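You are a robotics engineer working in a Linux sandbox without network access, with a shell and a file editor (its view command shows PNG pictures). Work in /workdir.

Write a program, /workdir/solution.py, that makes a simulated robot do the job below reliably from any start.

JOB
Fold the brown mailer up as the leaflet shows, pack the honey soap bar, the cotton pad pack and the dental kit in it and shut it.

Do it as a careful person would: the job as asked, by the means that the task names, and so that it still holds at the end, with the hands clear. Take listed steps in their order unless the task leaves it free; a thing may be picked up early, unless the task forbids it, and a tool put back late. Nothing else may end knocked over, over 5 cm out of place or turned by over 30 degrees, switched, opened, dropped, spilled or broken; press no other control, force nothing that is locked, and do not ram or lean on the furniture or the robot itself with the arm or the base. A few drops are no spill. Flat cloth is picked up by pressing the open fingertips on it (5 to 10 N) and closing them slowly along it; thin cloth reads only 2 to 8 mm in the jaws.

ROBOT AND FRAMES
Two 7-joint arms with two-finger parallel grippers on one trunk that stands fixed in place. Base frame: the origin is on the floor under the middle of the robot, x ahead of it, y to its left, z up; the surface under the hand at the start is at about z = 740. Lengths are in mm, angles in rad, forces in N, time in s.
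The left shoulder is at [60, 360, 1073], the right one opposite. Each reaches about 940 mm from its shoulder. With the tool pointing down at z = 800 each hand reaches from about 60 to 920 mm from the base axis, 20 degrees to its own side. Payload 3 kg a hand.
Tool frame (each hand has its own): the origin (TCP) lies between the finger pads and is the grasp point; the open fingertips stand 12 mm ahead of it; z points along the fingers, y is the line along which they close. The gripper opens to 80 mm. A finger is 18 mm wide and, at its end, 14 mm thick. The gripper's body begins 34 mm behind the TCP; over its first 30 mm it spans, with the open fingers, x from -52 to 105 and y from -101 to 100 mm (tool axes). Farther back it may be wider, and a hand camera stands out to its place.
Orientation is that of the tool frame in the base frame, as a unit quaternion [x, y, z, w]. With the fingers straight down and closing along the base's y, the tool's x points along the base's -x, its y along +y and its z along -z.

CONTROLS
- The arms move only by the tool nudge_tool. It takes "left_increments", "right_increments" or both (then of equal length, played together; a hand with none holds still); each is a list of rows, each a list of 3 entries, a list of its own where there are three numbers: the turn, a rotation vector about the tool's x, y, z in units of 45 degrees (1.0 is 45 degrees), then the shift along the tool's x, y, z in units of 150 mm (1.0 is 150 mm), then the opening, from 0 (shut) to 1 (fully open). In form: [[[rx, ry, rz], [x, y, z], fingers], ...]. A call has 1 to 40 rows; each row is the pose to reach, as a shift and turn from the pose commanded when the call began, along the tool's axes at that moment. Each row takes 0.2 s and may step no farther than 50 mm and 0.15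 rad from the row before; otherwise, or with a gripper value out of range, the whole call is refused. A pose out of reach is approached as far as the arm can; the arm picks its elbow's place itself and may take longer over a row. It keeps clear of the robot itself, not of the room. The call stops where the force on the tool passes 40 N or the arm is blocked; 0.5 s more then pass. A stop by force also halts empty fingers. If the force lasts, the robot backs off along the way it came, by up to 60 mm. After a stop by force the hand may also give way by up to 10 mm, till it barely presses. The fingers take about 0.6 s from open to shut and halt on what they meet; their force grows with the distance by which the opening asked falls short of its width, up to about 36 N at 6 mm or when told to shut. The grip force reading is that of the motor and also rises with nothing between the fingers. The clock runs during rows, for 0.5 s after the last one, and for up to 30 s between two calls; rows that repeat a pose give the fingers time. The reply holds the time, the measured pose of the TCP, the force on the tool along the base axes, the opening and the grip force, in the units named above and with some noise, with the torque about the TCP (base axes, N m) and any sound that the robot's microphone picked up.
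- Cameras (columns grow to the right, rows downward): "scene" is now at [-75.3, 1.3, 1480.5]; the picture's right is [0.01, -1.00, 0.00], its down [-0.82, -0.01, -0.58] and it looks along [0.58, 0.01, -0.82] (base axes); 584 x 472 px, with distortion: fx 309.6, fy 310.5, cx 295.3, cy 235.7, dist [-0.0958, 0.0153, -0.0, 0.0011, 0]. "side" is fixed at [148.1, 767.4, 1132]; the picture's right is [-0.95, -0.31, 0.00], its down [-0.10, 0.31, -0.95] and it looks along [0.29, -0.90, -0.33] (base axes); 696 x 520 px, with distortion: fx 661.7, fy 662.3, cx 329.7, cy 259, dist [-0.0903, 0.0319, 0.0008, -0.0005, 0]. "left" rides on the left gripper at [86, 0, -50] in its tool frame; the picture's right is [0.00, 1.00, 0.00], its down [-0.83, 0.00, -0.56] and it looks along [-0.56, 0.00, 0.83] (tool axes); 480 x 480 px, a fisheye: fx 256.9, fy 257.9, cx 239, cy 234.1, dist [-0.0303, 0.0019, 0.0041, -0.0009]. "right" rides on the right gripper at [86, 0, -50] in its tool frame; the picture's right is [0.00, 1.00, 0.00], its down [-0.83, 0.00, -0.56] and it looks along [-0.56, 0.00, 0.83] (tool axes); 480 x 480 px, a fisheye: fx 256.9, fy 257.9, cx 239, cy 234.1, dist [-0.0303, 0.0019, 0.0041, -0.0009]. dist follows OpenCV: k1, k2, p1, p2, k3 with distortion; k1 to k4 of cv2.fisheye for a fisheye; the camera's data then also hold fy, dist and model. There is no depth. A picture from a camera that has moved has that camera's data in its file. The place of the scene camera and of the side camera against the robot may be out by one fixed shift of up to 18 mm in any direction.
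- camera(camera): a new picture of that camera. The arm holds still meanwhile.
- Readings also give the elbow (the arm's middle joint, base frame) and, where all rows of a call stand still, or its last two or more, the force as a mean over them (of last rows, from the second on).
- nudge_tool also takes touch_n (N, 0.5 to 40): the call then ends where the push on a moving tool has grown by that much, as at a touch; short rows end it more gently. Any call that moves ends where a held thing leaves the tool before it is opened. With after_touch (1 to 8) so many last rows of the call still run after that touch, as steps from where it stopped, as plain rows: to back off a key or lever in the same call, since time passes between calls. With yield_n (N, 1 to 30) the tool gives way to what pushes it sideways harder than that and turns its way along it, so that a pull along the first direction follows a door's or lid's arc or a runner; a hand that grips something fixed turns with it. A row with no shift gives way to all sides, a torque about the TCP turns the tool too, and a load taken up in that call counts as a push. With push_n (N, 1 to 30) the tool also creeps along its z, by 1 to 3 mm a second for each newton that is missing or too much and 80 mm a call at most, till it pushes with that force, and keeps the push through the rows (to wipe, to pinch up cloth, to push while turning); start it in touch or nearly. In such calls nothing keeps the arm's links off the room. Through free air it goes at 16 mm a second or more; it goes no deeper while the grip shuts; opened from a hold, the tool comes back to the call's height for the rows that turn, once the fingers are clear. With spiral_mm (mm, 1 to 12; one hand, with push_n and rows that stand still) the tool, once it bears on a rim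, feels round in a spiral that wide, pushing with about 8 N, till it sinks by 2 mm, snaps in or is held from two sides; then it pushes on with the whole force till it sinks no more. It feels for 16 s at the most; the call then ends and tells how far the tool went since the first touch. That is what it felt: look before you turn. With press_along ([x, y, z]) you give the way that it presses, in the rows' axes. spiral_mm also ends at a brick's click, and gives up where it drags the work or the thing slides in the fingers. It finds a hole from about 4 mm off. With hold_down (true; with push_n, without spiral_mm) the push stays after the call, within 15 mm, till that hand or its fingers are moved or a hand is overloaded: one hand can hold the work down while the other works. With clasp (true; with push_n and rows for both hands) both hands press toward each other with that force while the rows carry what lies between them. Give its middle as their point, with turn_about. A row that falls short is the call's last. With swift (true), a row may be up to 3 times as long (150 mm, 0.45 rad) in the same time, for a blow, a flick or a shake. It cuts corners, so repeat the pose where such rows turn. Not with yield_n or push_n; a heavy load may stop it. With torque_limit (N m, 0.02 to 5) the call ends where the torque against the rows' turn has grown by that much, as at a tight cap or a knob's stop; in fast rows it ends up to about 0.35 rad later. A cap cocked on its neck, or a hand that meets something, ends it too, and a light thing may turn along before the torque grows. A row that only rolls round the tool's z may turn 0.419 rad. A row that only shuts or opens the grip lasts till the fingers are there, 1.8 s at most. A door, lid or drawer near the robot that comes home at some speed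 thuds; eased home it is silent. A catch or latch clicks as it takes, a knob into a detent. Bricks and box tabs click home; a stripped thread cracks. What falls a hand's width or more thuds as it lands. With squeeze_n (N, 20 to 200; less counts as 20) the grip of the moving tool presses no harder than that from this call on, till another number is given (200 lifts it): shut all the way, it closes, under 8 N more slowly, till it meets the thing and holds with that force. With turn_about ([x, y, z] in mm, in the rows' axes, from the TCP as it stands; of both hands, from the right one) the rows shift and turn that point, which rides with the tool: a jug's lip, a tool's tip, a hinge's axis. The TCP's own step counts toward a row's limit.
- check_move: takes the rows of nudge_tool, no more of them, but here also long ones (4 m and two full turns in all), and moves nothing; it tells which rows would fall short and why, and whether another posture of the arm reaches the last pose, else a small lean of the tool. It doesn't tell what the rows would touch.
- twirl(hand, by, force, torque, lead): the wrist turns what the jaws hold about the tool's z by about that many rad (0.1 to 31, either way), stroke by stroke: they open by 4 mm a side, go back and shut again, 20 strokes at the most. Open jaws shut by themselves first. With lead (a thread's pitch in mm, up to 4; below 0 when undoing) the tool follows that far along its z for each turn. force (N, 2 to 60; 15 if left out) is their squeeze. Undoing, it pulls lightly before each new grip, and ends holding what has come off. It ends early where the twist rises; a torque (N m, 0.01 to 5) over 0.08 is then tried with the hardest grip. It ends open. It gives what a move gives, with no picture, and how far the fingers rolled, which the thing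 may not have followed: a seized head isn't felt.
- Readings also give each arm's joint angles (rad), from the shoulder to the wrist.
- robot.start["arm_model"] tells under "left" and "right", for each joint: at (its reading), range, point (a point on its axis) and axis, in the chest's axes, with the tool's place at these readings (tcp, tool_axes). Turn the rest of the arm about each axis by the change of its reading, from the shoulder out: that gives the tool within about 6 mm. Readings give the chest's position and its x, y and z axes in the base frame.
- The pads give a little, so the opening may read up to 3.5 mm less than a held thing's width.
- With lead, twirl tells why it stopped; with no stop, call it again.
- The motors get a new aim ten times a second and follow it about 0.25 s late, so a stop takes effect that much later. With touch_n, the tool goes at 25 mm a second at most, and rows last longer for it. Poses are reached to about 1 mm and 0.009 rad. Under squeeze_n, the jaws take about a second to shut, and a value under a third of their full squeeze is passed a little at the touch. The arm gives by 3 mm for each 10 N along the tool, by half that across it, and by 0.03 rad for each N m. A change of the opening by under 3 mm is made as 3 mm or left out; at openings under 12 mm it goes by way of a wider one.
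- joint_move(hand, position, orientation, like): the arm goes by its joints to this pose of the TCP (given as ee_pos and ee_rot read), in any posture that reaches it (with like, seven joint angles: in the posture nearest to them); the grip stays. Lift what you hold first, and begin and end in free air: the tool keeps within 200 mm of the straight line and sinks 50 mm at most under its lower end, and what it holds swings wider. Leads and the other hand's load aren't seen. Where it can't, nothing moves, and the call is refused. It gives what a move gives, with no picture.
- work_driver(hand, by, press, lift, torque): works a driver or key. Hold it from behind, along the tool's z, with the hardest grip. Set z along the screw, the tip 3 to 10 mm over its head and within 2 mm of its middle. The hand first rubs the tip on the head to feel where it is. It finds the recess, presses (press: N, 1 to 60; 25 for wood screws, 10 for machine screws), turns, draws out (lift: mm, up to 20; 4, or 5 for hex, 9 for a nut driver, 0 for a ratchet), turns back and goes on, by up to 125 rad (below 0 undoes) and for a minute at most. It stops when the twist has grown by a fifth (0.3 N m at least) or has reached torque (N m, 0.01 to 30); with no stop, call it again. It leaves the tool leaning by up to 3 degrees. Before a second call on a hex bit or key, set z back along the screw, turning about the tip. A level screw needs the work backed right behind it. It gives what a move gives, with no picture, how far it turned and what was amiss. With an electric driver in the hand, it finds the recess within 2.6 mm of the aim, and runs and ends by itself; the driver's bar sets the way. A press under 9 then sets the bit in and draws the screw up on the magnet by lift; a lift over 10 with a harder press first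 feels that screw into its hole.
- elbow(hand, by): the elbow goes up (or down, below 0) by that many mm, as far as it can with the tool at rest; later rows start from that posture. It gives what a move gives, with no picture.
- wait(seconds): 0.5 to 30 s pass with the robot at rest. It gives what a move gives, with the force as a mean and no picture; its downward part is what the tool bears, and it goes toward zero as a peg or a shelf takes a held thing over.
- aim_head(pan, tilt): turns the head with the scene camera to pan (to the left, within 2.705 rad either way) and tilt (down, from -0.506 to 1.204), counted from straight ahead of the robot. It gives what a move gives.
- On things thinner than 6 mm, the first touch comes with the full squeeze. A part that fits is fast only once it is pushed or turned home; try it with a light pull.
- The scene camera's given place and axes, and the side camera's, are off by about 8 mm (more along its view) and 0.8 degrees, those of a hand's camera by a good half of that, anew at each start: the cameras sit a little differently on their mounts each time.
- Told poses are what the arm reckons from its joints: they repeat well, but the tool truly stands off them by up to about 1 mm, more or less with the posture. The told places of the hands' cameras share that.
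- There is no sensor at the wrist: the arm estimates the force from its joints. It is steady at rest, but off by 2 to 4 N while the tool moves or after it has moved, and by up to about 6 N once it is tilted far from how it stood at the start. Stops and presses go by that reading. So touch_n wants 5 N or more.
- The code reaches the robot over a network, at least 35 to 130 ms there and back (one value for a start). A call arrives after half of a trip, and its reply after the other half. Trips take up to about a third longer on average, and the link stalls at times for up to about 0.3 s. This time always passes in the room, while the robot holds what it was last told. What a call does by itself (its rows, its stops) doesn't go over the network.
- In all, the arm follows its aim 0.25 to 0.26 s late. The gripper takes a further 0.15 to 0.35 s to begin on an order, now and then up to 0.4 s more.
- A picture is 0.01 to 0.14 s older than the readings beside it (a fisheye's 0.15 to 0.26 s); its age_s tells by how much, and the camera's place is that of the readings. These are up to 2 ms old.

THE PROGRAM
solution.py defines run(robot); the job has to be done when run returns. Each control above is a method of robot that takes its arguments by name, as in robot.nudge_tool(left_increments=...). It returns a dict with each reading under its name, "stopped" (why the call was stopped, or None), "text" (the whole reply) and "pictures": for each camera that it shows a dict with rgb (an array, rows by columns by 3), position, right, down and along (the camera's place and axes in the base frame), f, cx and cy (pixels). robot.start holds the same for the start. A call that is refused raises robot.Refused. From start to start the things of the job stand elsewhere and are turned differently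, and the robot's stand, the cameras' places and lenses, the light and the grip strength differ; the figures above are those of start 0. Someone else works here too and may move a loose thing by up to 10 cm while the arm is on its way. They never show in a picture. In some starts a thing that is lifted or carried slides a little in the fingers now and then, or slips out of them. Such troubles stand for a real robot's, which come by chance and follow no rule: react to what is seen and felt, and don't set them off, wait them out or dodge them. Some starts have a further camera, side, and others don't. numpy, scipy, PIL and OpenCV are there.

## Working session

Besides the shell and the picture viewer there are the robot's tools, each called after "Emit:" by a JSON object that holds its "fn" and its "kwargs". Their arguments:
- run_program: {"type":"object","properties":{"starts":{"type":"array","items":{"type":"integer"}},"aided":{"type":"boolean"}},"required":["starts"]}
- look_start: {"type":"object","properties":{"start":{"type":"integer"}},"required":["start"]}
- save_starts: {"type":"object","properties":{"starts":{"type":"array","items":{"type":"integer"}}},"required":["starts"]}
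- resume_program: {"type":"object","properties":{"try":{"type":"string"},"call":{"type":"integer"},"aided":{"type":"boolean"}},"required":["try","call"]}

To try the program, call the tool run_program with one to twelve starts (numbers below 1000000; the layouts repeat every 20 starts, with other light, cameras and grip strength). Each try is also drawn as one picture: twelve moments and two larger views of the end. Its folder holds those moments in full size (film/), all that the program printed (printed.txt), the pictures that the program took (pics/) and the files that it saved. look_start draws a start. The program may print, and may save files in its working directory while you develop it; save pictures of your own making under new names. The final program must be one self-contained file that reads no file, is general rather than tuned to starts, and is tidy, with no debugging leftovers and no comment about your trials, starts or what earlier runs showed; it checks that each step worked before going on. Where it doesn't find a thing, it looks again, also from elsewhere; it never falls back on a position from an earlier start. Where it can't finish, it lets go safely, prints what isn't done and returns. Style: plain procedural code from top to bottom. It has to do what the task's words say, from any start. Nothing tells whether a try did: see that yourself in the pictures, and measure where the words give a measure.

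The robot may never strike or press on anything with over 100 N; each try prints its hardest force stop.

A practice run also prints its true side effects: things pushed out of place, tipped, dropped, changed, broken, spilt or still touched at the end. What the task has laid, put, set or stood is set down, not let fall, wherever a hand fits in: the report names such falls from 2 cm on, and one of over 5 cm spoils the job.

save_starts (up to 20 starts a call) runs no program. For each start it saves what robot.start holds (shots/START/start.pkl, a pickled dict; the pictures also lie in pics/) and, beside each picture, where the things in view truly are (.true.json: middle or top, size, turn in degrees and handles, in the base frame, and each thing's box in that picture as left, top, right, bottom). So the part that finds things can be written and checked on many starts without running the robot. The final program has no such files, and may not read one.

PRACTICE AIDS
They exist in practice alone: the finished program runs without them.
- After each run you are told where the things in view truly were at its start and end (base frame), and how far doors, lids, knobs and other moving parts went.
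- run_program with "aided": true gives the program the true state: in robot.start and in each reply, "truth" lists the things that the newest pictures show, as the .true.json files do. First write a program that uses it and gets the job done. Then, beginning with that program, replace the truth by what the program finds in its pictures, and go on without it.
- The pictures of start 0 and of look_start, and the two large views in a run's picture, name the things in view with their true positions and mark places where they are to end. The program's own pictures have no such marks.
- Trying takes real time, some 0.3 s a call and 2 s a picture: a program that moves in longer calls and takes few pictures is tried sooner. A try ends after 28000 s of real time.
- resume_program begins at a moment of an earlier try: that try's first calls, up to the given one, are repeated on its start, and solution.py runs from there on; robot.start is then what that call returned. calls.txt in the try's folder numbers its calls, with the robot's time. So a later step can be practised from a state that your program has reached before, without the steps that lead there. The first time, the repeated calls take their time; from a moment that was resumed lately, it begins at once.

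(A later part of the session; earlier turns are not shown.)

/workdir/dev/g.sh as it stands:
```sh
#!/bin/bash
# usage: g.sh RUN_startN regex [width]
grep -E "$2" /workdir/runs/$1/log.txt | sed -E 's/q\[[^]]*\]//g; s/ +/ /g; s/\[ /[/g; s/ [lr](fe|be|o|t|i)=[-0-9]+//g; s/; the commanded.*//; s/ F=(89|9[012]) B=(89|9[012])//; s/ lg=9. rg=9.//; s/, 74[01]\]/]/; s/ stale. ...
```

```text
truly, parts that move: brown mailer left back ear turns from 90 (shut) to 0 (open) degrees: 0 at the start, -0.6 to 160.3 on the way, 89.5 at the end; brown mailer back wall turns from 90 (shut) to 0 (open) degrees: -0 at the start, -0 to 137.9 on the way, 91.1 at the end; brown mailer left lid wing turns from 90 (shut) to 0 (open) degrees: 0 at the start, -0.8 to 156.2 on the way, 92.5 at the end; brown mailer left outer wall turns from 90 (shut) to 0 (open) degrees: -0 at the start, -2.5 to 90.2 on the way, 89.6 at the end; brown mailer lid turns from 90 (shut) to 0 (open) degrees: -0 at the start, -74.4 to 91.3 on the way, 91.3 at the end; brown mailer left wall top turns from 90 (shut) to 0 (open) degrees: 0 at the start, 0 to 97.8 on the way, 88.8 at the end; brown mailer left inner wall turns from 90 (shut) to 0 (open) degrees: 0 at the start, 0 to 102.8 on the way, 90.6 at the end; brown mailer left front ear turns from 90 (shut) to 0 (open) degrees: -0 at the start, -0 to 158.6 on the way, 89.5 at the end

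start 134: the program ran to its end; ended at 908 s after 346 calls; force stops 0; side effects: none; picture: runs/083_start134/film.png
truly, at the start (base frame, mm): brown mailer middle [459.0, -182.0, 741.0], turned -101.0 degrees; honey soap bar middle [459.0, 252.0, 753.0], turned -118.0 degrees; brown mailer inside top [462.0, -183.0, 743.0], turned -101.0 degrees; cotton pad pack middle [525.0, 201.0, 752.0], turned -124.0 degrees; dental kit middle [583.0, 156.0, 752.0], turned -130.0 degrees; brown mailer back wall middle [547.0, -200.0, 741.0], turned to -0.0 degrees (shut 90.0, open 0.0); brown mailer left back ear middle [569.0, -81.0, 741.0], turned to 0.0 degrees (shut 90.0, open 0.0); brown mailer left outer wall middle [484.0, -54.0, 741.0], turned to -0.0 degrees (shut 90.0, open 0.0); brown mailer front wall middle [371.0, -165.0, 741.0], turned to 0.0 degrees (shut 90.0, open 0.0); brown mailer left wall top middle [491.0, -18.0, 741.0], turned to 0.0 degrees (shut 90.0, open 0.0); welcome goods tray middle [518.0, 206.0, 744.0], turned -128.0 degrees; brown mailer lid middle [634.0, -217.0, 741.0], turned to -0.0 degrees (shut 90.0, open 0.0); brown mailer left front ear middle [395.0, -47.0, 741.0], turned to -0.0 degrees (shut 90.0, open 0.0); brown mailer right back ear middle [522.0, -318.0, 741.0], turned to 0.0 degrees (shut 90.0, open 0.0); brown mailer left lid wing middle [655.0, -108.0, 741.0], turned to 0.0 degrees (shut 90.0, open 0.0); brown mailer right outer wall middle [433.0, -311.0, 741.0], turned to -0.0 degrees (shut 90.0, open 0.0)
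truly, at the end (base frame, mm): brown mailer middle [425.0, -118.0, 741.0], turned -86.0 degrees; honey soap bar middle [453.0, -78.0, 752.0], turned -84.0 degrees; brown mailer inside top [429.0, -118.0, 743.0], turned -86.0 degrees; cotton pad pack middle [458.0, -157.0, 751.0], turned -88.0 degrees; dental kit middle [415.0, -117.0, 751.0], turned -87.0 degrees; brown mailer left wall top middle [419.0, -23.0, 807.0], turned to 86.3 degrees (shut 90.0, open 0.0); brown mailer right wall top middle [431.0, -213.0, 807.0], turned to 89.5 degrees (shut 90.0, open 0.0); brown mailer left outer wall middle [419.0, -20.0, 774.0], turned to 89.6 degrees (shut 90.0, open 0.0); brown mailer left lid wing middle [420.0, -32.0, 780.0], turned to 92.5 degrees (shut 90.0, open 0.0); brown mailer right front ear middle [399.0, -215.0, 773.0], turned to 89.5 degrees (shut 90.0, open 0.0); brown mailer right outer wall middle [431.0, -216.0, 774.0], turned to 89.6 degrees (shut 90.0, open 0.0); brown mailer left inner wall middle [419.0, -27.0, 775.0], turned to 93.1 degrees (shut 90.0, open 0.0); brown mailer left front ear middle [387.0, -25.0, 773.0], turned to 89.5 degrees (shut 90.0, open 0.0); brown mailer right lid wing middle [432.0, -203.0, 780.0], turned to 92.7 degrees (shut 90.0, open 0.0); brown mailer right inner wall middle [431.0, -209.0, 775.0], turned to 89.9 degrees (shut 90.0, open 0.0); brown mailer left back ear middle [450.0, -21.0, 772.0], turned to 89.5 degrees (shut 90.0, open 0.0)
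truly, parts that move: brown mailer back wall turns from 90 (shut) to 0 (open) degrees: -0 at the start, -0 to 137.9 on the way, 91.1 at the end; brown mailer left back ear turns from 90 (shut) to 0 (open) degrees: 0 at the start, -0.5 to 160 on the way, 89.5 at the end; brown mailer left outer wall turns from 90 (shut) to 0 (open) degrees: -0 at the start, -2.7 to 90 on the way, 89.6 at the end; brown mailer front wall turns from 90 (shut) to 0 (open) degrees: 0 at the start, -37.8 to 120 on the way, 89.3 at the end; brown mailer left wall top turns from 90 (shut) to 0 (open) degrees: 0 at the start, 0 to 98.2 on the way, 86.3 at the end; brown mailer lid turns from 90 (shut) to 0 (open) degrees: -0 at the start, -74.4 to 91.3 on the way, 91.3 at the end; brown mailer left front ear turns from 90 (shut) to 0 (open) degrees: -0 at the start, -0 to 159 on the way, 89.5 at the end; brown mailer right back ear turns from 90 (shut) to 0 (open) degrees: 0 at the start, 0 to 161.2 on the way, 89.5 at the end

start 135: the program ran to its end; ended at 922 s after 352 calls; force stops 0; side effects: none; picture: runs/083_start135/film.png
truly, at the start (base frame, mm): brown mailer middle [509.0, -188.0, 741.0], turned -111.0 degrees; honey soap bar middle [473.0, 116.0, 753.0], turned -64.0 degrees; brown mailer inside top [513.0, -190.0, 743.0], turned -111.0 degrees; cotton pad pack middle [553.0, 138.0, 752.0], turned -71.0 degrees; dental kit middle [624.0, 158.0, 752.0], turned -77.0 degrees; brown mailer right lid wing middle [637.0, -356.0, 741.0], turned to 0.0 degrees (shut 90.0, open 0.0); brown mailer lid middle [676.0, -252.0, 741.0], turned to -0.0 degrees (shut 90.0, open 0.0); brown mailer right back ear middle [549.0, -332.0, 741.0], turned to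 0.0 degrees (shut 90.0, open 0.0); brown mailer back wall middle [594.0, -220.0, 741.0], turned to -0.0 degrees (shut 90.0, open 0.0); brown mailer tuck flap middle [755.0, -282.0, 741.0], turned to -0.0 degrees (shut 90.0, open 0.0); brown mailer right outer wall middle [463.0, -311.0, 741.0], turned to -0.0 degrees (shut 90.0, open 0.0); brown mailer right wall top middle [450.0, -344.0, 741.0], turned to 0.0 degrees (shut 90.0, open 0.0); brown mailer left lid wing middle [716.0, -148.0, 741.0], turned to 0.0 degrees (shut 90.0, open 0.0); brown mailer left back ear middle [635.0, -107.0, 741.0], turned to 0.0 degrees (shut 90.0, open 0.0); brown mailer right inner wall middle [437.0, -377.0, 741.0], turned to 0.0 degrees (shut 90.0, open 0.0); brown mailer right front ear middle [384.0, -269.0, 741.0], turned to -0.0 degrees (shut 90.0, open 0.0)
truly, at the end (base frame, mm): brown mailer middle [430.0, -124.0, 741.0], turned -85.0 degrees; honey soap bar middle [456.0, -79.0, 752.0], turned -87.0 degrees; brown mailer inside top [434.0, -123.0, 743.0], turned -85.0 degrees; cotton pad pack middle [465.0, -164.0, 751.0], turned -85.0 degrees; dental kit middle [421.0, -123.0, 751.0], turned 96.0 degrees; brown mailer left wall top middle [421.0, -29.0, 807.0], turned to 89.2 degrees (shut 90.0, open 0.0); brown mailer right wall top middle [438.0, -218.0, 807.0], turned to 89.5 degrees (shut 90.0, open 0.0); brown mailer left outer wall middle [421.0, -25.0, 774.0], turned to 89.6 degrees (shut 90.0, open 0.0); brown mailer right front ear middle [406.0, -221.0, 773.0], turned to 89.5 degrees (shut 90.0, open 0.0); brown mailer left lid wing middle [423.0, -38.0, 780.0], turned to 93.4 degrees (shut 90.0, open 0.0); brown mailer right outer wall middle [438.0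, -222.0, 774.0], turned to 89.6 degrees (shut 90.0, open 0.0); brown mailer left inner wall middle [422.0, -32.0, 775.0], turned to 90.2 degrees (shut 90.0, open 0.0); brown mailer left front ear middle [389.0, -32.0, 773.0], turned to 89.5 degrees (shut 90.0, open 0.0); brown mailer right lid wing middle [438.0, -209.0, 780.0], turned to 91.6 degrees (shut 90.0, open 0.0); brown mailer right inner wall middle [438.0, -215.0, 775.0], turned to 89.9 degrees (shut 90.0, open 0.0); brown mailer left back ear middle [453.0, -26.0, 772.0], turned to 89.5 degrees (shut 90.0, open 0.0)
truly, parts that move: brown mailer right lid wing turns from 90 (shut) to 0 (open) degrees: 0 at the start, -1 to 154.8 on the way, 91.6 at the end; brown mailer lid turns from 90 (shut) to 0 (open) degrees: -0 at the start, -74.8 to 91.2 on the way, 91.2 at the end; brown mailer right back ear turns from 90 (shut) to 0 (open) degrees: 0 at the start, 0 to 159.6 on the way, 89.5 at the end; brown mailer back wall turns from 90 (shut) to 0 (open) degrees: -0 at the start, -0 to 138.1 on the way, 91.1 at the end; brown mailer tuck flap turns from 90 (shut) to 0 (open) degrees: -0 at the start, -2.4 to 132.3 on the way, 88.5 at the end; brown mailer right outer wall turns from 90 (shut) to 0 (open) degrees: -0 at the start, -0 to 90.2 on the way, 89.6 at the end; brown mailer right wall top turns from 90 (shut) to 0 (open) degrees: 0 at the start, 0 to 98.1 on the way, 89.5 at the end; brown mailer left lid wing turns from 90 (shut) to 0 (open) degrees: 0 at the start, -1 to 157.9 on the way, 93.4 at the end

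start 136: the program ran to its end; ended at 856 s after 325 calls; force stops 0; side effects: wb dental was dropped, not set down; dental kit was let fall 11 cm into its place; picture: runs/083_start136/film.png
truly, at the start (base frame, mm): brown mailer middle [506.0, -288.0, 741.0], turned -90.0 degrees; honey soap bar middle [456.0, 165.0, 753.0], turned -173.0 degrees; brown mailer inside top [510.0, -288.0, 743.0], turned -90.0 degrees; cotton pad pack middle [452.0, 82.0, 752.0], turned 180.0 degrees; dental kit middle [447.0, 8.0, 752.0], turned 174.0 degrees; brown mailer back wall middle [596.0, -288.0, 741.0], turned to -0.0 degrees (shut 90.0, open 0.0); brown mailer right outer wall middle [506.0, -419.0, 741.0], turned to -0.0 degrees (shut 90.0, open 0.0); brown mailer right back ear middle [595.0, -409.0, 741.0], turned to 0.0 degrees (shut 90.0, open 0.0); brown mailer front wall middle [416.0, -288.0, 741.0], turned to 0.0 degrees (shut 90.0, open 0.0); brown mailer right wall top middle [506.0, -455.0, 741.0], turned to 0.0 degrees (shut 90.0, open 0.0); brown mailer right front ear middle [417.0, -409.0, 741.0], turned to -0.0 degrees (shut 90.0, open 0.0); brown mailer lid middle [685.0, -288.0, 741.0], turned to -0.0 degrees (shut 90.0, open 0.0); brown mailer left outer wall middle [506.0, -157.0, 741.0], turned to -0.0 degrees (shut 90.0, open 0.0); brown mailer left back ear middle [595.0, -168.0, 741.0], turned to 0.0 degrees (shut 90.0, open 0.0); brown mailer right inner wall middle [506.0, -490.0, 741.0], turned to 0.0 degrees (shut 90.0, open 0.0); brown mailer right lid wing middle [685.0, -399.0, 741.0], turned to 0.0 degrees (shut 90.0, open 0.0)
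truly, at the end (base frame, mm): brown mailer middle [406.0, -157.0, 741.0], turned -85.0 degrees; honey soap bar middle [425.0, -116.0, 752.0], turned -84.0 degrees; brown mailer inside top [410.0, -157.0, 743.0], turned -85.0 degrees; cotton pad pack middle [436.0, -196.0, 751.0], turned -86.0 degrees; dental kit middle [393.0, -155.0, 751.0], turned -83.0 degrees; brown mailer left wall top middle [398.0, -62.0, 807.0], turned to 87.1 degrees (shut 90.0, open 0.0); brown mailer right wall top middle [415.0, -252.0, 807.0], turned to 88.4 degrees (shut 90.0, open 0.0); brown mailer left outer wall middle [398.0, -59.0, 774.0], turned to 89.6 degrees (shut 90.0, open 0.0); brown mailer right front ear middle [383.0, -255.0, 773.0], turned to 89.5 degrees (shut 90.0, open 0.0); brown mailer left lid wing middle [400.0, -71.0, 780.0], turned to 92.3 degrees (shut 90.0, open 0.0); brown mailer right outer wall middle [415.0, -255.0, 774.0], turned to 89.6 degrees (shut 90.0, open 0.0); brown mailer left inner wall middle [398.0, -66.0, 775.0], turned to 92.3 degrees (shut 90.0, open 0.0); brown mailer left front ear middle [366.0, -65.0, 773.0], turned to 89.5 degrees (shut 90.0, open 0.0); welcome goods tray middle [452.0, 90.0, 744.0], turned 177.0 degrees; brown mailer right lid wing middle [415.0, -243.0, 780.0], turned to 92.6 degrees (shut 90.0, open 0.0); brown mailer right inner wall middle [414.0, -248.0, 775.0], turned to 91.0 degrees (shut 90.0, open 0.0)
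truly, parts that move: brown mailer back wall turns from 90 (shut) to 0 (open) degrees: -0 at the start, -0 to 137.8 on the way, 90.9 at the end; brown mailer right outer wall turns from 90 (shut) to 0 (open) degrees: -0 at the start, -0 to 90.4 on the way, 89.6 at the end; brown mailer right back ear turns from 90 (shut) to 0 (open) degrees: 0 at the start, 0 to 160.3 on the way, 89.5 at the end; brown mailer front wall turns from 90 (shut) to 0 (open) degrees: 0 at the start, -37 to 119.2 on the way, 89.4 at the end; brown mailer right wall top turns from 90 (shut) to 0 (open) degrees: 0 at the start, 0 to 97.9 on the way, 88.4 at the end; brown mailer right front ear turns from 90 (shut) to 0 (open) degrees: -0 at the start, -0 to 159.1 on the way, 89.5 at the end; brown mailer lid turns from 90 (shut) to 0 (open) degrees: -0 at the start, -73.4 to 91.5 on the way, 91.5 at the end; brown mailer left outer wall turns from 90 (shut) to 0 (open) degrees: -0 at the start, -2.5 to 90 on the way, 89.6 at the end

start 137: the program ran to its end; ended at 945 s after 351 calls; force stops 1, the hardest at 40 N; side effects: wb soap was dropped, not set down; honey soap bar was let fall 10 cm into its place; picture: runs/083_start137/film.png
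truly, at the start (base frame, mm): brown mailer middle [493.0, -246.0, 741.0], turned -80.0 degrees; honey soap bar middle [609.0, 173.0, 753.0], turned 115.0 degrees; brown mailer inside top [496.0, -245.0, 743.0], turned -80.0 degrees; cotton pad pack middle [529.0, 151.0, 752.0], turned 109.0 degrees; dental kit middle [458.0, 131.0, 752.0], turned 103.0 degrees; brown mailer right back ear middle [600.0, -350.0, 741.0], turned to 0.0 degrees (shut 90.0, open 0.0); brown mailer right lid wing middle [687.0, -326.0, 741.0], turned to 0.0 degrees (shut 90.0, open 0.0); brown mailer back wall middle [581.0, -231.0, 741.0], turned to -0.0 degrees (shut 90.0, open 0.0); brown mailer lid middle [669.0, -216.0, 741.0], turned to -0.0 degrees (shut 90.0, open 0.0); brown mailer right outer wall middle [514.0, -375.0, 741.0], turned to -0.0 degrees (shut 90.0, open 0.0); welcome goods tray middle [537.0, 153.0, 744.0], turned 105.0 degrees; brown mailer right wall top middle [520.0, -410.0, 741.0], turned to 0.0 degrees (shut 90.0, open 0.0); brown mailer right inner wall middle [526.0, -445.0, 741.0], turned to 0.0 degrees (shut 90.0, open 0.0); brown mailer tuck flap middle [752.0, -202.0, 741.0], turned to -0.0 degrees (shut 90.0, open 0.0); brown mailer left lid wing middle [650.0, -107.0, 741.0], turned to 0.0 degrees (shut 90.0, open 0.0); brown mailer left back ear middle [560.0, -112.0, 741.0], turned to 0.0 degrees (shut 90.0, open 0.0)
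truly, at the end (base frame, mm): brown mailer middle [423.0, -122.0, 741.0], turned -86.0 degrees; honey soap bar middle [447.0, -77.0, 752.0], turned 94.0 degrees; brown mailer inside top [427.0, -122.0, 743.0], turned -86.0 degrees; cotton pad pack middle [441.0, -155.0, 751.0], turned 94.0 degrees; dental kit middle [397.0, -116.0, 757.0], turned 88.0 degrees; brown mailer left wall top middle [417.0, -27.0, 807.0], turned to 89.0 degrees (shut 90.0, open 0.0); brown mailer right wall top middle [429.0, -217.0, 807.0], turned to 81.0 degrees (shut 90.0, open 0.0); brown mailer left outer wall middle [417.0, -24.0, 774.0], turned to 89.6 degrees (shut 90.0, open 0.0); brown mailer right front ear middle [397.0, -219.0, 773.0], turned to 89.5 degrees (shut 90.0, open 0.0); brown mailer right outer wall middle [429.0, -221.0, 774.0], turned to 89.6 degrees (shut 90.0, open 0.0); brown mailer left lid wing middle [419.0, -36.0, 780.0], turned to 92.0 degrees (shut 90.0, open 0.0); brown mailer right lid wing middle [430.0, -208.0, 780.0], turned to 92.0 degrees (shut 90.0, open 0.0); brown mailer left front ear middle [385.0, -29.0, 773.0], turned to 89.5 degrees (shut 90.0, open 0.0); brown mailer left inner wall middle [417.0, -31.0, 775.0], turned to 90.4 degrees (shut 90.0, open 0.0); brown mailer right inner wall middle [429.0, -213.0, 776.0], turned to 98.3 degrees (shut 90.0, open 0.0); brown mailer left back ear middle [448.0, -25.0, 772.0], turned to 89.5 degrees (shut 90.0, open 0.0)
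truly, parts that move: brown mailer right back ear turns from 90 (shut) to 0 (open) degrees: 0 at the start, 0 to 161.5 on the way, 89.5 at the end; brown mailer right lid wing turns from 90 (shut) to 0 (open) degrees: 0 at the start, -0.6 to 155.3 on the way, 92 at the end; brown mailer back wall turns from 90 (shut) to 0 (open) degrees: -0 at the start, -0 to 137.9 on the way, 90.9 at the end; brown mailer lid turns from 90 (shut) to 0 (open) degrees: -0 at the start, -73.6 to 91.5 on the way, 91.5 at the end; brown mailer right outer wall turns from 90 (shut) to 0 (open) degrees: -0 at the start, -0.1 to 90 on the way, 89.6 at the end; brown mailer right wall top turns from 90 (shut) to 0 (open) degrees: 0 at the start, 0 to 98.6 on the way, 81 at the end; brown mailer right inner wall turns from 90 (shut) to 0 (open) degrees: 0 at the start, 0 to 104.5 on the way, 98.3 at the end; brown mailer tuck flap turns from 90 (shut) to 0 (open) degrees: -0 at the start, -1.8 to 121.9 on the way, 88.1 at the end

start 138: the program ran to its end; ended at 921 s after 343 calls; force stops 0; side effects: wb pads was dropped, not set down; cotton pad pack was let fall 8 cm into its place; picture: runs/083_start138/film.png
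truly, at the start (base frame, mm): brown mailer middle [505.0, -161.0, 741.0], turned -86.0 degrees; honey soap bar middle [500.0, 195.0, 753.0], turned -99.0 degrees; brown mailer inside top [509.0, -160.0, 743.0], turned -86.0 degrees; cotton pad pack middle [578.0, 167.0, 752.0], turned -106.0 degrees; dental kit middle [648.0, 143.0, 752.0], turned -112.0 degrees; brown mailer right back ear middle [603.0, -274.0, 741.0], turned to 0.0 degrees (shut 90.0, open 0.0); brown mailer right outer wall middle [515.0, -291.0, 741.0], turned to -0.0 degrees (shut 90.0, open 0.0); brown mailer right wall top middle [518.0, -327.0, 741.0], turned to 0.0 degrees (shut 90.0, open 0.0); brown mailer right inner wall middle [520.0, -362.0, 741.0], turned to 0.0 degrees (shut 90.0, open 0.0); brown mailer right lid wing middle [692.0, -258.0, 741.0], turned to 0.0 degrees (shut 90.0, open 0.0); brown mailer back wall middle [595.0, -154.0, 741.0], turned to -0.0 degrees (shut 90.0, open 0.0); brown mailer right front ear middle [426.0, -288.0, 741.0], turned to -0.0 degrees (shut 90.0, open 0.0); welcome goods tray middle [571.0, 170.0, 744.0], turned -109.0 degrees; brown mailer lid middle [683.0, -147.0, 741.0], turned to -0.0 degrees (shut 90.0, open 0.0); brown mailer front wall middle [415.0, -168.0, 741.0], turned to 0.0 degrees (shut 90.0, open 0.0); brown mailer left inner wall middle [489.0, 41.0, 741.0], turned to 0.0 degrees (shut 90.0, open 0.0)
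truly, at the end (base frame, mm): brown mailer middle [426.0, -119.0, 741.0], turned -87.0 degrees; honey soap bar middle [452.0, -81.0, 752.0], turned -85.0 degrees; brown mailer inside top [430.0, -119.0, 743.0], turned -87.0 degrees; cotton pad pack middle [418.0, -89.0, 763.0], turned -85.0 degrees; dental kit middle [388.0, -120.0, 757.0], turned -78.0 degrees; brown mailer left wall top middle [420.0, -24.0, 807.0], turned to 87.2 degrees (shut 90.0, open 0.0); brown mailer right wall top middle [432.0, -214.0, 807.0], turned to 87.6 degrees (shut 90.0, open 0.0); brown mailer left lid wing middle [418.0, -34.0, 795.0], turned to 93.6 degrees (shut 90.0, open 0.0); brown mailer right lid wing middle [428.0, -206.0, 795.0], turned to 90.7 degrees (shut 90.0, open 0.0); brown mailer left outer wall middle [420.0, -21.0, 774.0], turned to 89.6 degrees (shut 90.0, open 0.0); brown mailer right front ear middle [399.0, -216.0, 773.0], turned to 89.5 degrees (shut 90.0, open 0.0); brown mailer right outer wall middle [432.0, -218.0, 774.0], turned to 89.6 degrees (shut 90.0, open 0.0); brown mailer left front ear middle [388.0, -26.0, 773.0], turned to 89.6 degrees (shut 90.0, open 0.0); brown mailer left inner wall middle [421.0, -28.0, 775.0], turned to 92.2 degrees (shut 90.0, open 0.0); brown mailer right inner wall middle [431.0, -210.0, 775.0], turned to 91.7 degrees (shut 90.0, open 0.0); brown mailer left back ear middle [452.0, -22.0, 773.0], turned to 89.5 degrees (shut 90.0, open 0.0)
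truly, parts that move: brown mailer right back ear turns from 90 (shut) to 0 (open) degrees: 0 at the start, 0 to 160 on the way, 89.5 at the end; brown mailer right outer wall turns from 90 (shut) to 0 (open) degrees: -0 at the start, -0.1 to 90.2 on the way, 89.6 at the end; brown mailer right wall top turns from 90 (shut) to 0 (open) degrees: 0 at the start, 0 to 97.8 on the way, 87.6 at the end; brown mailer right inner wall turns from 90 (shut) to 0 (open) degrees: 0 at the start, 0 to 110.6 on the way, 91.7 at the end; brown mailer right lid wing turns from 90 (shut) to 0 (open) degrees: 0 at the start, -1.1 to 153.2 on the way, 90.7 at the end; brown mailer back wall turns from 90 (shut) to 0 (open) degrees: -0 at the start, -0 to 137.9 on the way, 90.2 at the end; brown mailer right front ear turns from 90 (shut) to 0 (open) degrees: -0 at the start, -0 to 158.3 on the way, 89.5 at the end; brown mailer lid turns from 90 (shut) to 0 (open) degrees: -0 at the start, -73.5 to 78.2 on the way, 77.7 at the end

start 139: the program ran to its end; ended at 513 s after 187 calls; force stops 1, the hardest at 40 N; side effects: none; picture: runs/083_start139/film.png
truly, at the start (base frame, mm): brown mailer middle [499.0, -199.0, 741.0], turned -103.0 degrees; honey soap bar middle [497.0, 249.0, 753.0], turned -173.0 degrees; brown mailer inside top [503.0, -200.0, 743.0], turned -103.0 degrees; cotton pad pack middle [494.0, 166.0, 752.0], turned -179.0 degrees; dental kit middle [491.0, 92.0, 752.0], turned 175.0 degrees; brown mailer back wall middle [587.0, -219.0, 741.0], turned to -0.0 degrees (shut 90.0, open 0.0); welcome goods tray middle [494.0, 174.0, 744.0], turned 177.0 degrees; brown mailer lid middle [673.0, -238.0, 741.0], turned to -0.0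 degrees (shut 90.0, open 0.0); brown mailer right lid wing middle [649.0, -347.0, 741.0], turned to 0.0 degrees (shut 90.0, open 0.0); brown mailer right back ear middle [559.0, -336.0, 741.0], turned to 0.0 degrees (shut 90.0, open 0.0); brown mailer left lid wing middle [698.0, -130.0, 741.0], turned to 0.0 degrees (shut 90.0, open 0.0); brown mailer left back ear middle [612.0, -101.0, 741.0], turned to 0.0 degrees (shut 90.0, open 0.0); brown mailer tuck flap middle [756.0, -257.0, 741.0], turned to -0.0 degrees (shut 90.0, open 0.0); brown mailer left inner wall middle [544.0, -2.0, 741.0], turned to 0.0 degrees (shut 90.0, open 0.0); brown mailer right outer wall middle [470.0, -327.0, 741.0], turned to -0.0 degrees (shut 90.0, open 0.0); brown mailer left outer wall middle [528.0, -71.0, 741.0], turned to -0.0 degrees (shut 90.0, open 0.0)
truly, at the end (base frame, mm): brown mailer middle [455.0, -238.0, 741.0], turned -94.0 degrees; honey soap bar middle [497.0, 249.0, 753.0], turned -173.0 degrees; brown mailer inside top [459.0, -238.0, 743.0], turned -94.0 degrees; cotton pad pack middle [494.0, 166.0, 752.0], turned -179.0 degrees; dental kit middle [491.0, 92.0, 752.0], turned 175.0 degrees; brown mailer right lid wing middle [529.0, -355.0, 860.0], turned to -0.7 degrees (shut 90.0, open 0.0); brown mailer right inner wall middle [446.0, -356.0, 821.0], turned to 26.0 degrees (shut 90.0, open 0.0); brown mailer left lid wing middle [546.0, -134.0, 860.0], turned to -1.2 degrees (shut 90.0, open 0.0); brown mailer right wall top middle [444.0, -378.0, 794.0], turned to 56.5 degrees (shut 90.0, open 0.0); brown mailer tuck flap middle [555.0, -246.0, 943.0], turned to -0.0 degrees (shut 90.0, open 0.0); brown mailer left front ear middle [417.0, -137.0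, 780.0], turned to 83.2 degrees (shut 90.0, open 0.0); brown mailer right outer wall middle [446.0, -357.0, 766.0], turned to 48.8 degrees (shut 90.0, open 0.0); brown mailer right front ear middle [402.0, -330.0, 780.0], turned to 87.4 degrees (shut 90.0, open 0.0); brown mailer left inner wall middle [471.0, -36.0, 742.0], turned to -0.0 degrees (shut 90.0, open 0.0); brown mailer right back ear middle [486.0, -336.0, 777.0], turned to 88.8 degrees (shut 90.0, open 0.0); brown mailer left wall top middle [468.0, -72.0, 742.0], turned to -0.0 degrees (shut 90.0, open 0.0)
truly, parts that move: brown mailer back wall turns from 90 (shut) to 0 (open) degrees: -0 at the start, -0 to 137.7 on the way, 78.4 at the end; brown mailer lid turns from 90 (shut) to 0 (open) degrees: -0 at the start, -0.6 to 2.8 on the way, -0.4 at the end; brown mailer right lid wing turns from 90 (shut) to 0 (open) degrees: 0 at the start, -0.7 to 0.7 on the way, -0.7 at the end; brown mailer right back ear turns from 90 (shut) to 0 (open) degrees: 0 at the start, 0 to 161.2 on the way, 88.8 at the end; brown mailer left lid wing turns from 90 (shut) to 0 (open) degrees: 0 at the start, -1.3 to 0.2 on the way, -1.2 at the end; brown mailer left back ear turns from 90 (shut) to 0 (open) degrees: 0 at the start, -0.4 to 158.3 on the way, 81.8 at the end; brown mailer tuck flap turns from 90 (shut) to 0 (open) degrees: -0 at the start, -0 to -0 on the way, -0 at the end; brown mailer left inner wall turns from 90 (shut) to 0 (open) degrees: 0 at the start, 0 to 0 on the way, -0 at the end

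start 120: the program ran to its end; ended at 936 s after 357 calls; force stops 1, the hardest at 40 N; side effects: none; picture: runs/083_start120/film.png
truly, at the start (base frame, mm): brown mailer middle [403.0, -194.0, 741.0], turned -76.0 degrees; honey soap bar middle [544.0, 147.0, 753.0], turned 45.0 degrees; brown mailer inside top [407.0, -193.0, 743.0], turned -76.0 degrees; cotton pad pack middle [496.0, 215.0, 752.0], turned 38.0 degrees; dental kit middle [453.0, 276.0, 752.0], turned 32.0 degrees; brown mailer right back ear middle [519.0, -289.0, 741.0], turned to 0.0 degrees (shut 90.0, open 0.0); brown mailer right lid wing middle [604.0, -258.0, 741.0], turned to 0.0 degrees (shut 90.0, open 0.0); brown mailer back wall middle [491.0, -172.0, 741.0], turned to -0.0 degrees (shut 90.0, open 0.0); brown mailer lid middle [576.0, -150.0, 741.0], turned to -0.0 degrees (shut 90.0, open 0.0); brown mailer right outer wall middle [436.0, -321.0, 741.0], turned to -0.0 degrees (shut 90.0, open 0.0); brown mailer tuck flap middle [658.0, -129.0, 741.0], turned to -0.0 degrees (shut 90.0, open 0.0); brown mailer right wall top middle [444.0, -356.0, 741.0], turned to 0.0 degrees (shut 90.0, open 0.0); brown mailer right inner wall middle [453.0, -390.0, 741.0], turned to 0.0 degrees (shut 90.0, open 0.0); brown mailer left lid wing middle [549.0, -43.0, 741.0], turned to 0.0 degrees (shut 90.0, open 0.0); brown mailer left back ear middle [459.0, -56.0, 741.0], turned to 0.0 degrees (shut 90.0, open 0.0); mailer leaflet middle [835.0, -217.0, 873.0], turned -96.0 degrees
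truly, at the end (base frame, mm): brown mailer middle [423.0, -118.0, 741.0], turned -86.0 degrees; honey soap bar middle [448.0, -76.0, 752.0], turned 94.0 degrees; brown mailer inside top [427.0, -117.0, 743.0], turned -86.0 degrees; cotton pad pack middle [456.0, -157.0, 751.0], turned 93.0 degrees; dental kit middle [413.0, -116.0, 751.0], turned 94.0 degrees; brown mailer left wall top middle [418.0, -23.0, 807.0], turned to 87.6 degrees (shut 90.0, open 0.0); brown mailer right wall top middle [429.0, -213.0, 807.0], turned to 85.6 degrees (shut 90.0, open 0.0); brown mailer left outer wall middle [417.0, -19.0, 774.0], turned to 89.6 degrees (shut 90.0, open 0.0); brown mailer right front ear middle [397.0, -215.0, 773.0], turned to 89.5 degrees (shut 90.0, open 0.0); brown mailer right outer wall middle [430.0, -216.0, 774.0], turned to 89.6 degrees (shut 90.0, open 0.0); brown mailer left lid wing middle [419.0, -32.0, 780.0], turned to 93.0 degrees (shut 90.0, open 0.0); brown mailer right lid wing middle [430.0, -203.0, 780.0], turned to 93.5 degrees (shut 90.0, open 0.0); brown mailer left front ear middle [385.0, -25.0, 773.0], turned to 89.5 degrees (shut 90.0, open 0.0); brown mailer left inner wall middle [418.0, -26.0, 775.0], turned to 91.8 degrees (shut 90.0, open 0.0); brown mailer right inner wall middle [429.0, -209.0, 775.0], turned to 93.8 degrees (shut 90.0, open 0.0); brown mailer left back ear middle [449.0, -21.0, 772.0], turned to 89.5 degrees (shut 90.0, open 0.0)
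truly, parts that move: brown mailer right back ear turns from 90 (shut) to 0 (open) degrees: 0 at the start, 0 to 159.5 on the way, 89.5 at the end; brown mailer right lid wing turns from 90 (shut) to 0 (open) degrees: 0 at the start, -0.9 to 157.6 on the way, 93.5 at the end; brown mailer back wall turns from 90 (shut) to 0 (open) degrees: -0 at the start, -0 to 137.5 on the way, 91.1 at the end; brown mailer lid turns from 90 (shut) to 0 (open) degrees: -0 at the start, -74.5 to 91.3 on the way, 91.3 at the end; brown mailer right outer wall turns from 90 (shut) to 0 (open) degrees: -0 at the start, -0 to 90.4 on the way, 89.6 at the end; brown mailer tuck flap turns from 90 (shut) to 0 (open) degrees: -0 at the start, -2.5 to 121.3 on the way, 88.3 at the end; brown mailer right wall top turns from 90 (shut) to 0 (open) degrees: 0 at the start, 0 to 85.8 on the way, 85.6 at the end; brown mailer right inner wall turns from 90 (shut) to 0 (open) degrees: 0 at the start, 0 to 111.1 on the way, 93.8 at the end

start 122: the program ran to its end; ended at 880 s after 335 calls; force stops 0; side effects: none; picture: runs/083_start122/film.png
truly, at the start (base frame, mm): brown mailer middle [403.0, -297.0, 741.0], turned -85.0 degrees; honey soap bar middle [514.0, 88.0, 753.0], turned 104.0 degrees; brown mailer inside top [407.0, -296.0, 743.0], turned -85.0 degrees; cotton pad pack middle [431.0, 82.0, 752.0], turned 98.0 degrees; dental kit middle [357.0, 77.0, 752.0], turned 92.0 degrees; brown mailer right back ear middle [502.0, -408.0, 741.0], turned to 0.0 degrees (shut 90.0, open 0.0); brown mailer right outer wall middle [415.0, -427.0, 741.0], turned to -0.0 degrees (shut 90.0, open 0.0); brown mailer right wall top middle [418.0, -463.0, 741.0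], turned to 0.0 degrees (shut 90.0, open 0.0); brown mailer right inner wall middle [422.0, -498.0, 741.0], turned to 0.0 degrees (shut 90.0, open 0.0); brown mailer back wall middle [492.0, -288.0, 741.0], turned to -0.0 degrees (shut 90.0, open 0.0); brown mailer right lid wing middle [591.0, -390.0, 741.0], turned to 0.0 degrees (shut 90.0, open 0.0); welcome goods tray middle [439.0, 83.0, 744.0], turned 94.0 degrees; brown mailer right front ear middle [326.0, -425.0, 741.0], turned to -0.0 degrees (shut 90.0, open 0.0); brown mailer lid middle [580.0, -280.0, 741.0], turned to -0.0 degrees (shut 90.0, open 0.0); brown mailer front wall middle [313.0, -305.0, 741.0], turned to 0.0 degrees (shut 90.0, open 0.0); brown mailer left back ear middle [480.0, -168.0, 741.0], turned to 0.0 degrees (shut 90.0, open 0.0)
truly, at the end (base frame, mm): brown mailer middle [424.0, -128.0, 741.0], turned -88.0 degrees; honey soap bar middle [455.0, -91.0, 752.0], turned 94.0 degrees; brown mailer inside top [428.0, -128.0, 743.0], turned -88.0 degrees; cotton pad pack middle [453.0, -168.0, 751.0], turned 91.0 degrees; dental kit middle [415.0, -124.0, 751.0], turned 91.0 degrees; brown mailer left wall top middle [420.0, -33.0, 807.0], turned to 85.6 degrees (shut 90.0, open 0.0); brown mailer right wall top middle [427.0, -224.0, 807.0], turned to 88.3 degrees (shut 90.0, open 0.0); welcome goods tray middle [439.0, 83.0, 744.0], turned 94.0 degrees; brown mailer left outer wall middle [420.0, -30.0, 774.0], turned to 89.6 degrees (shut 90.0, open 0.0); brown mailer right outer wall middle [427.0, -227.0, 774.0], turned to 89.6 degrees (shut 90.0, open 0.0); brown mailer right front ear middle [395.0, -225.0, 773.0], turned to 89.5 degrees (shut 90.0, open 0.0); brown mailer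 left lid wing middle [422.0, -43.0, 780.0], turned to 94.4 degrees (shut 90.0, open 0.0); brown mailer right lid wing middle [428.0, -215.0, 780.0], turned to 91.2 degrees (shut 90.0, open 0.0); brown mailer left front ear middle [388.0, -35.0, 773.0], turned to 89.5 degrees (shut 90.0, open 0.0); brown mailer left inner wall middle [421.0, -37.0, 775.0], turned to 93.7 degrees (shut 90.0, open 0.0); brown mailer right inner wall middle [427.0, -220.0, 775.0], turned to 91.0 degrees (shut 90.0, open 0.0)
truly, parts that move: brown mailer right back ear turns from 90 (shut) to 0 (open) degrees: 0 at the start, 0 to 158.9 on the way, 89.5 at the end; brown mailer right outer wall turns from 90 (shut) to 0 (open) degrees: -0 at the start, -0 to 90.4 on the way, 89.6 at the end; brown mailer right wall top turns from 90 (shut) to 0 (open) degrees: 0 at the start, 0 to 97.8 on the way, 88.3 at the end; brown mailer right inner wall turns from 90 (shut) to 0 (open) degrees: 0 at the start, 0 to 111.9 on the way, 91 at the end; brown mailer back wall turns from 90 (shut) to 0 (open) degrees: -0 at the start, -0 to 137.4 on the way, 91.1 at the end; brown mailer right lid wing turns from 90 (shut) to 0 (open) degrees: 0 at the start, -1 to 154 on the way, 91.2 at the end; brown mailer right front ear turns from 90 (shut) to 0 (open) degrees: -0 at the start, -0 to 158.9 on the way, 89.5 at the end; brown mailer lid turns from 90 (shut) to 0 (open) degrees: -0 at the start, -74.1 to 91.3 on the way, 91.3 at the end

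start 127: the program ran to its end; ended at 963 s after 353 calls; force stops 0; side effects: none; picture: runs/083_start127/film.png
truly, at the start (base frame, mm): brown mailer middle [587.0, -199.0, 741.0], turned 142.0 degrees; honey soap bar middle [506.0, 230.0, 753.0], turned 171.0 degrees; brown mailer inside top [584.0, -202.0, 743.0], turned 142.0 degrees; cotton pad pack middle [479.0, 151.0, 752.0], turned 164.0 degrees; dental kit middle [455.0, 81.0, 752.0], turned 158.0 degrees; welcome goods tray middle [482.0, 159.0, 744.0], turned 161.0 degrees; brown mailer back wall middle [531.0, -270.0, 741.0], turned to -0.0 degrees (shut 90.0, open 0.0); brown mailer right back ear middle [437.0, -195.0, 741.0], turned to 0.0 degrees (shut 90.0, open 0.0); brown mailer right outer wall middle [484.0, -118.0, 741.0], turned to -0.0 degrees (shut 90.0, open 0.0); brown mailer lid middle [477.0, -340.0, 741.0], turned to -0.0 degrees (shut 90.0, open 0.0); brown mailer right wall top middle [455.0, -96.0, 741.0], turned to 0.0 degrees (shut 90.0, open 0.0); brown mailer right lid wing middle [389.0, -272.0, 741.0], turned to 0.0 degrees (shut 90.0, open 0.0); brown mailer right inner wall middle [428.0, -75.0, 741.0], turned to 0.0 degrees (shut 90.0, open 0.0); brown mailer front wall middle [642.0, -128.0, 741.0], turned to 0.0 degrees (shut 90.0, open 0.0); brown mailer right front ear middle [547.0, -55.0, 741.0], turned to -0.0 degrees (shut 90.0, open 0.0); brown mailer left back ear middle [627.0, -343.0, 741.0], turned to 0.0 degrees (shut 90.0, open 0.0)
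truly, at the end (base frame, mm): brown mailer middle [424.0, -121.0, 741.0], turned -86.0 degrees; honey soap bar middle [453.0, -81.0, 752.0], turned -85.0 degrees; brown mailer inside top [428.0, -120.0, 743.0], turned -86.0 degrees; cotton pad pack middle [458.0, -160.0, 751.0], turned -87.0 degrees; dental kit middle [416.0, -117.0, 751.0], turned -86.0 degrees; brown mailer left wall top middle [418.0, -26.0, 807.0], turned to 88.5 degrees (shut 90.0, open 0.0); brown mailer right wall top middle [430.0, -216.0, 807.0], turned to 85.5 degrees (shut 90.0, open 0.0); brown mailer left outer wall middle [418.0, -22.0, 774.0], turned to 89.6 degrees (shut 90.0, open 0.0); brown mailer right front ear middle [398.0, -218.0, 773.0], turned to 89.5 degrees (shut 90.0, open 0.0); brown mailer right outer wall middle [430.0, -219.0, 774.0], turned to 89.6 degrees (shut 90.0, open 0.0); brown mailer left lid wing middle [420.0, -35.0, 780.0], turned to 92.4 degrees (shut 90.0, open 0.0); brown mailer right lid wing middle [431.0, -206.0, 780.0], turned to 92.4 degrees (shut 90.0, open 0.0); brown mailer left front ear middle [386.0, -28.0, 773.0], turned to 89.5 degrees (shut 90.0, open 0.0); brown mailer left inner wall middle [418.0, -29.0, 775.0], turned to 90.9 degrees (shut 90.0, open 0.0); brown mailer right inner wall middle [430.0, -212.0, 775.0], turned to 93.8 degrees (shut 90.0, open 0.0); brown mailer left back ear middle [449.0, -24.0, 772.0], turned to 89.5 degrees (shut 90.0, open 0.0)
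truly, parts that move: brown mailer back wall turns from 90 (shut) to 0 (open) degrees: -0 at the start, -0 to 137.7 on the way, 91 at the end; brown mailer right back ear turns from 90 (shut) to 0 (open) degrees: 0 at the start, 0 to 159.4 on the way, 89.5 at the end; brown mailer right outer wall turns from 90 (shut) to 0 (open) degrees: -0 at the start, -0 to 90.3 on the way, 89.6 at the end; brown mailer lid turns from 90 (shut) to 0 (open) degrees: -0 at the start, -73.9 to 91.4 on the way, 91.4 at the end; brown mailer right wall top turns from 90 (shut) to 0 (open) degrees: 0 at the start, 0 to 89.2 on the way, 85.5 at the end; brown mailer right lid wing turns from 90 (shut) to 0 (open) degrees: 0 at the start, -0.8 to 155.7 on the way, 92.4 at the end; brown mailer right inner wall turns from 90 (shut) to 0 (open) degrees: 0 at the start, 0 to 110.5 on the way, 93.8 at the end; brown mailer front wall turns from 90 (shut) to 0 (open) degrees: 0 at the start, -37.6 to 120.1 on the way, 89.4 at the end
```

```bash
cd /workdir; for s in 139 138 137 128 120; do echo "== $s"; cat runs/083_start$s/printed.txt | tail -8; done; dev/g.sh 083_start139 '^##|Broken' 160 | tail -30
```

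```text
== 139
== 138
== 137
== 128
== 120
## SURVEY M[499, -199] y-103 t0 err[1.1 0.1]y0.3 z740.2 slide [0. 0. 0.]
## DROP planned ('honey soap bar', None)
## LOOK2 c18 t26 touch the mailer: M[499, -199, 742] y-103 t0 err[0.8 0.3]y0.3 q 0.97 
## LOOK3 c39 t86 fold up the front wall: F=70 M[500, -200] y-103 t0 err[0.8 -0.2]y0.5 q 0.95 
## LOOK4 c63 t170 fold up the back wall: F=67 B=64 M[470, -210] y-86 t0 err[0.5 0.3]y0.2 q 0.95 
## LOOK5 c84 t241 fold in the right ears: F=68 B=66 M[470, -208] y-86 t0 err[0.8 0.1]y0.3 q 0.95 
## LOOK6 c105 t314 fold in the left ears: F=68 B=68 M[471, -210] y-86 t0 err[0.9 -0.4]y0.1 q 0.96 
## LOOK7 c117 t348 crease the right side: F=68 B=69 M[472, -211] y-86 t0 err[0.6 -0.2]y-0.1 q 0.96 
## Broken off (lock the right side): row 23 (right hand):  passed its limit at 40 N (the readings are from after the stop)
## LOOK8 c142 t410 lock the right side: F=68 B=80 M[470, -234] y-86 t0 err[-0.3 -0.8]y0.4 rt-36 ri+38 q 0.96 
## Broken off (lock the right side): a pose is out of reach.
## LOOK9 c165 t462 lock the right side: F=68 B=79 M[465, -235] y-89 t0 err[-0.1 -1. ]y0.5 rt-38 ri+41 q 0.97 
## Broken off (lock the right side): row 9 (right hand): the arm was blocked (arm near the robot's body)
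## LOOK10 c187 t513 lock the right side: F=68 B=78 M[455, -238] y-94 t0 err[0.1 -0.4]y-0.4 rt-41 ri+44 q 0.97 
## Not done: lock the right side, and the steps after it.
```

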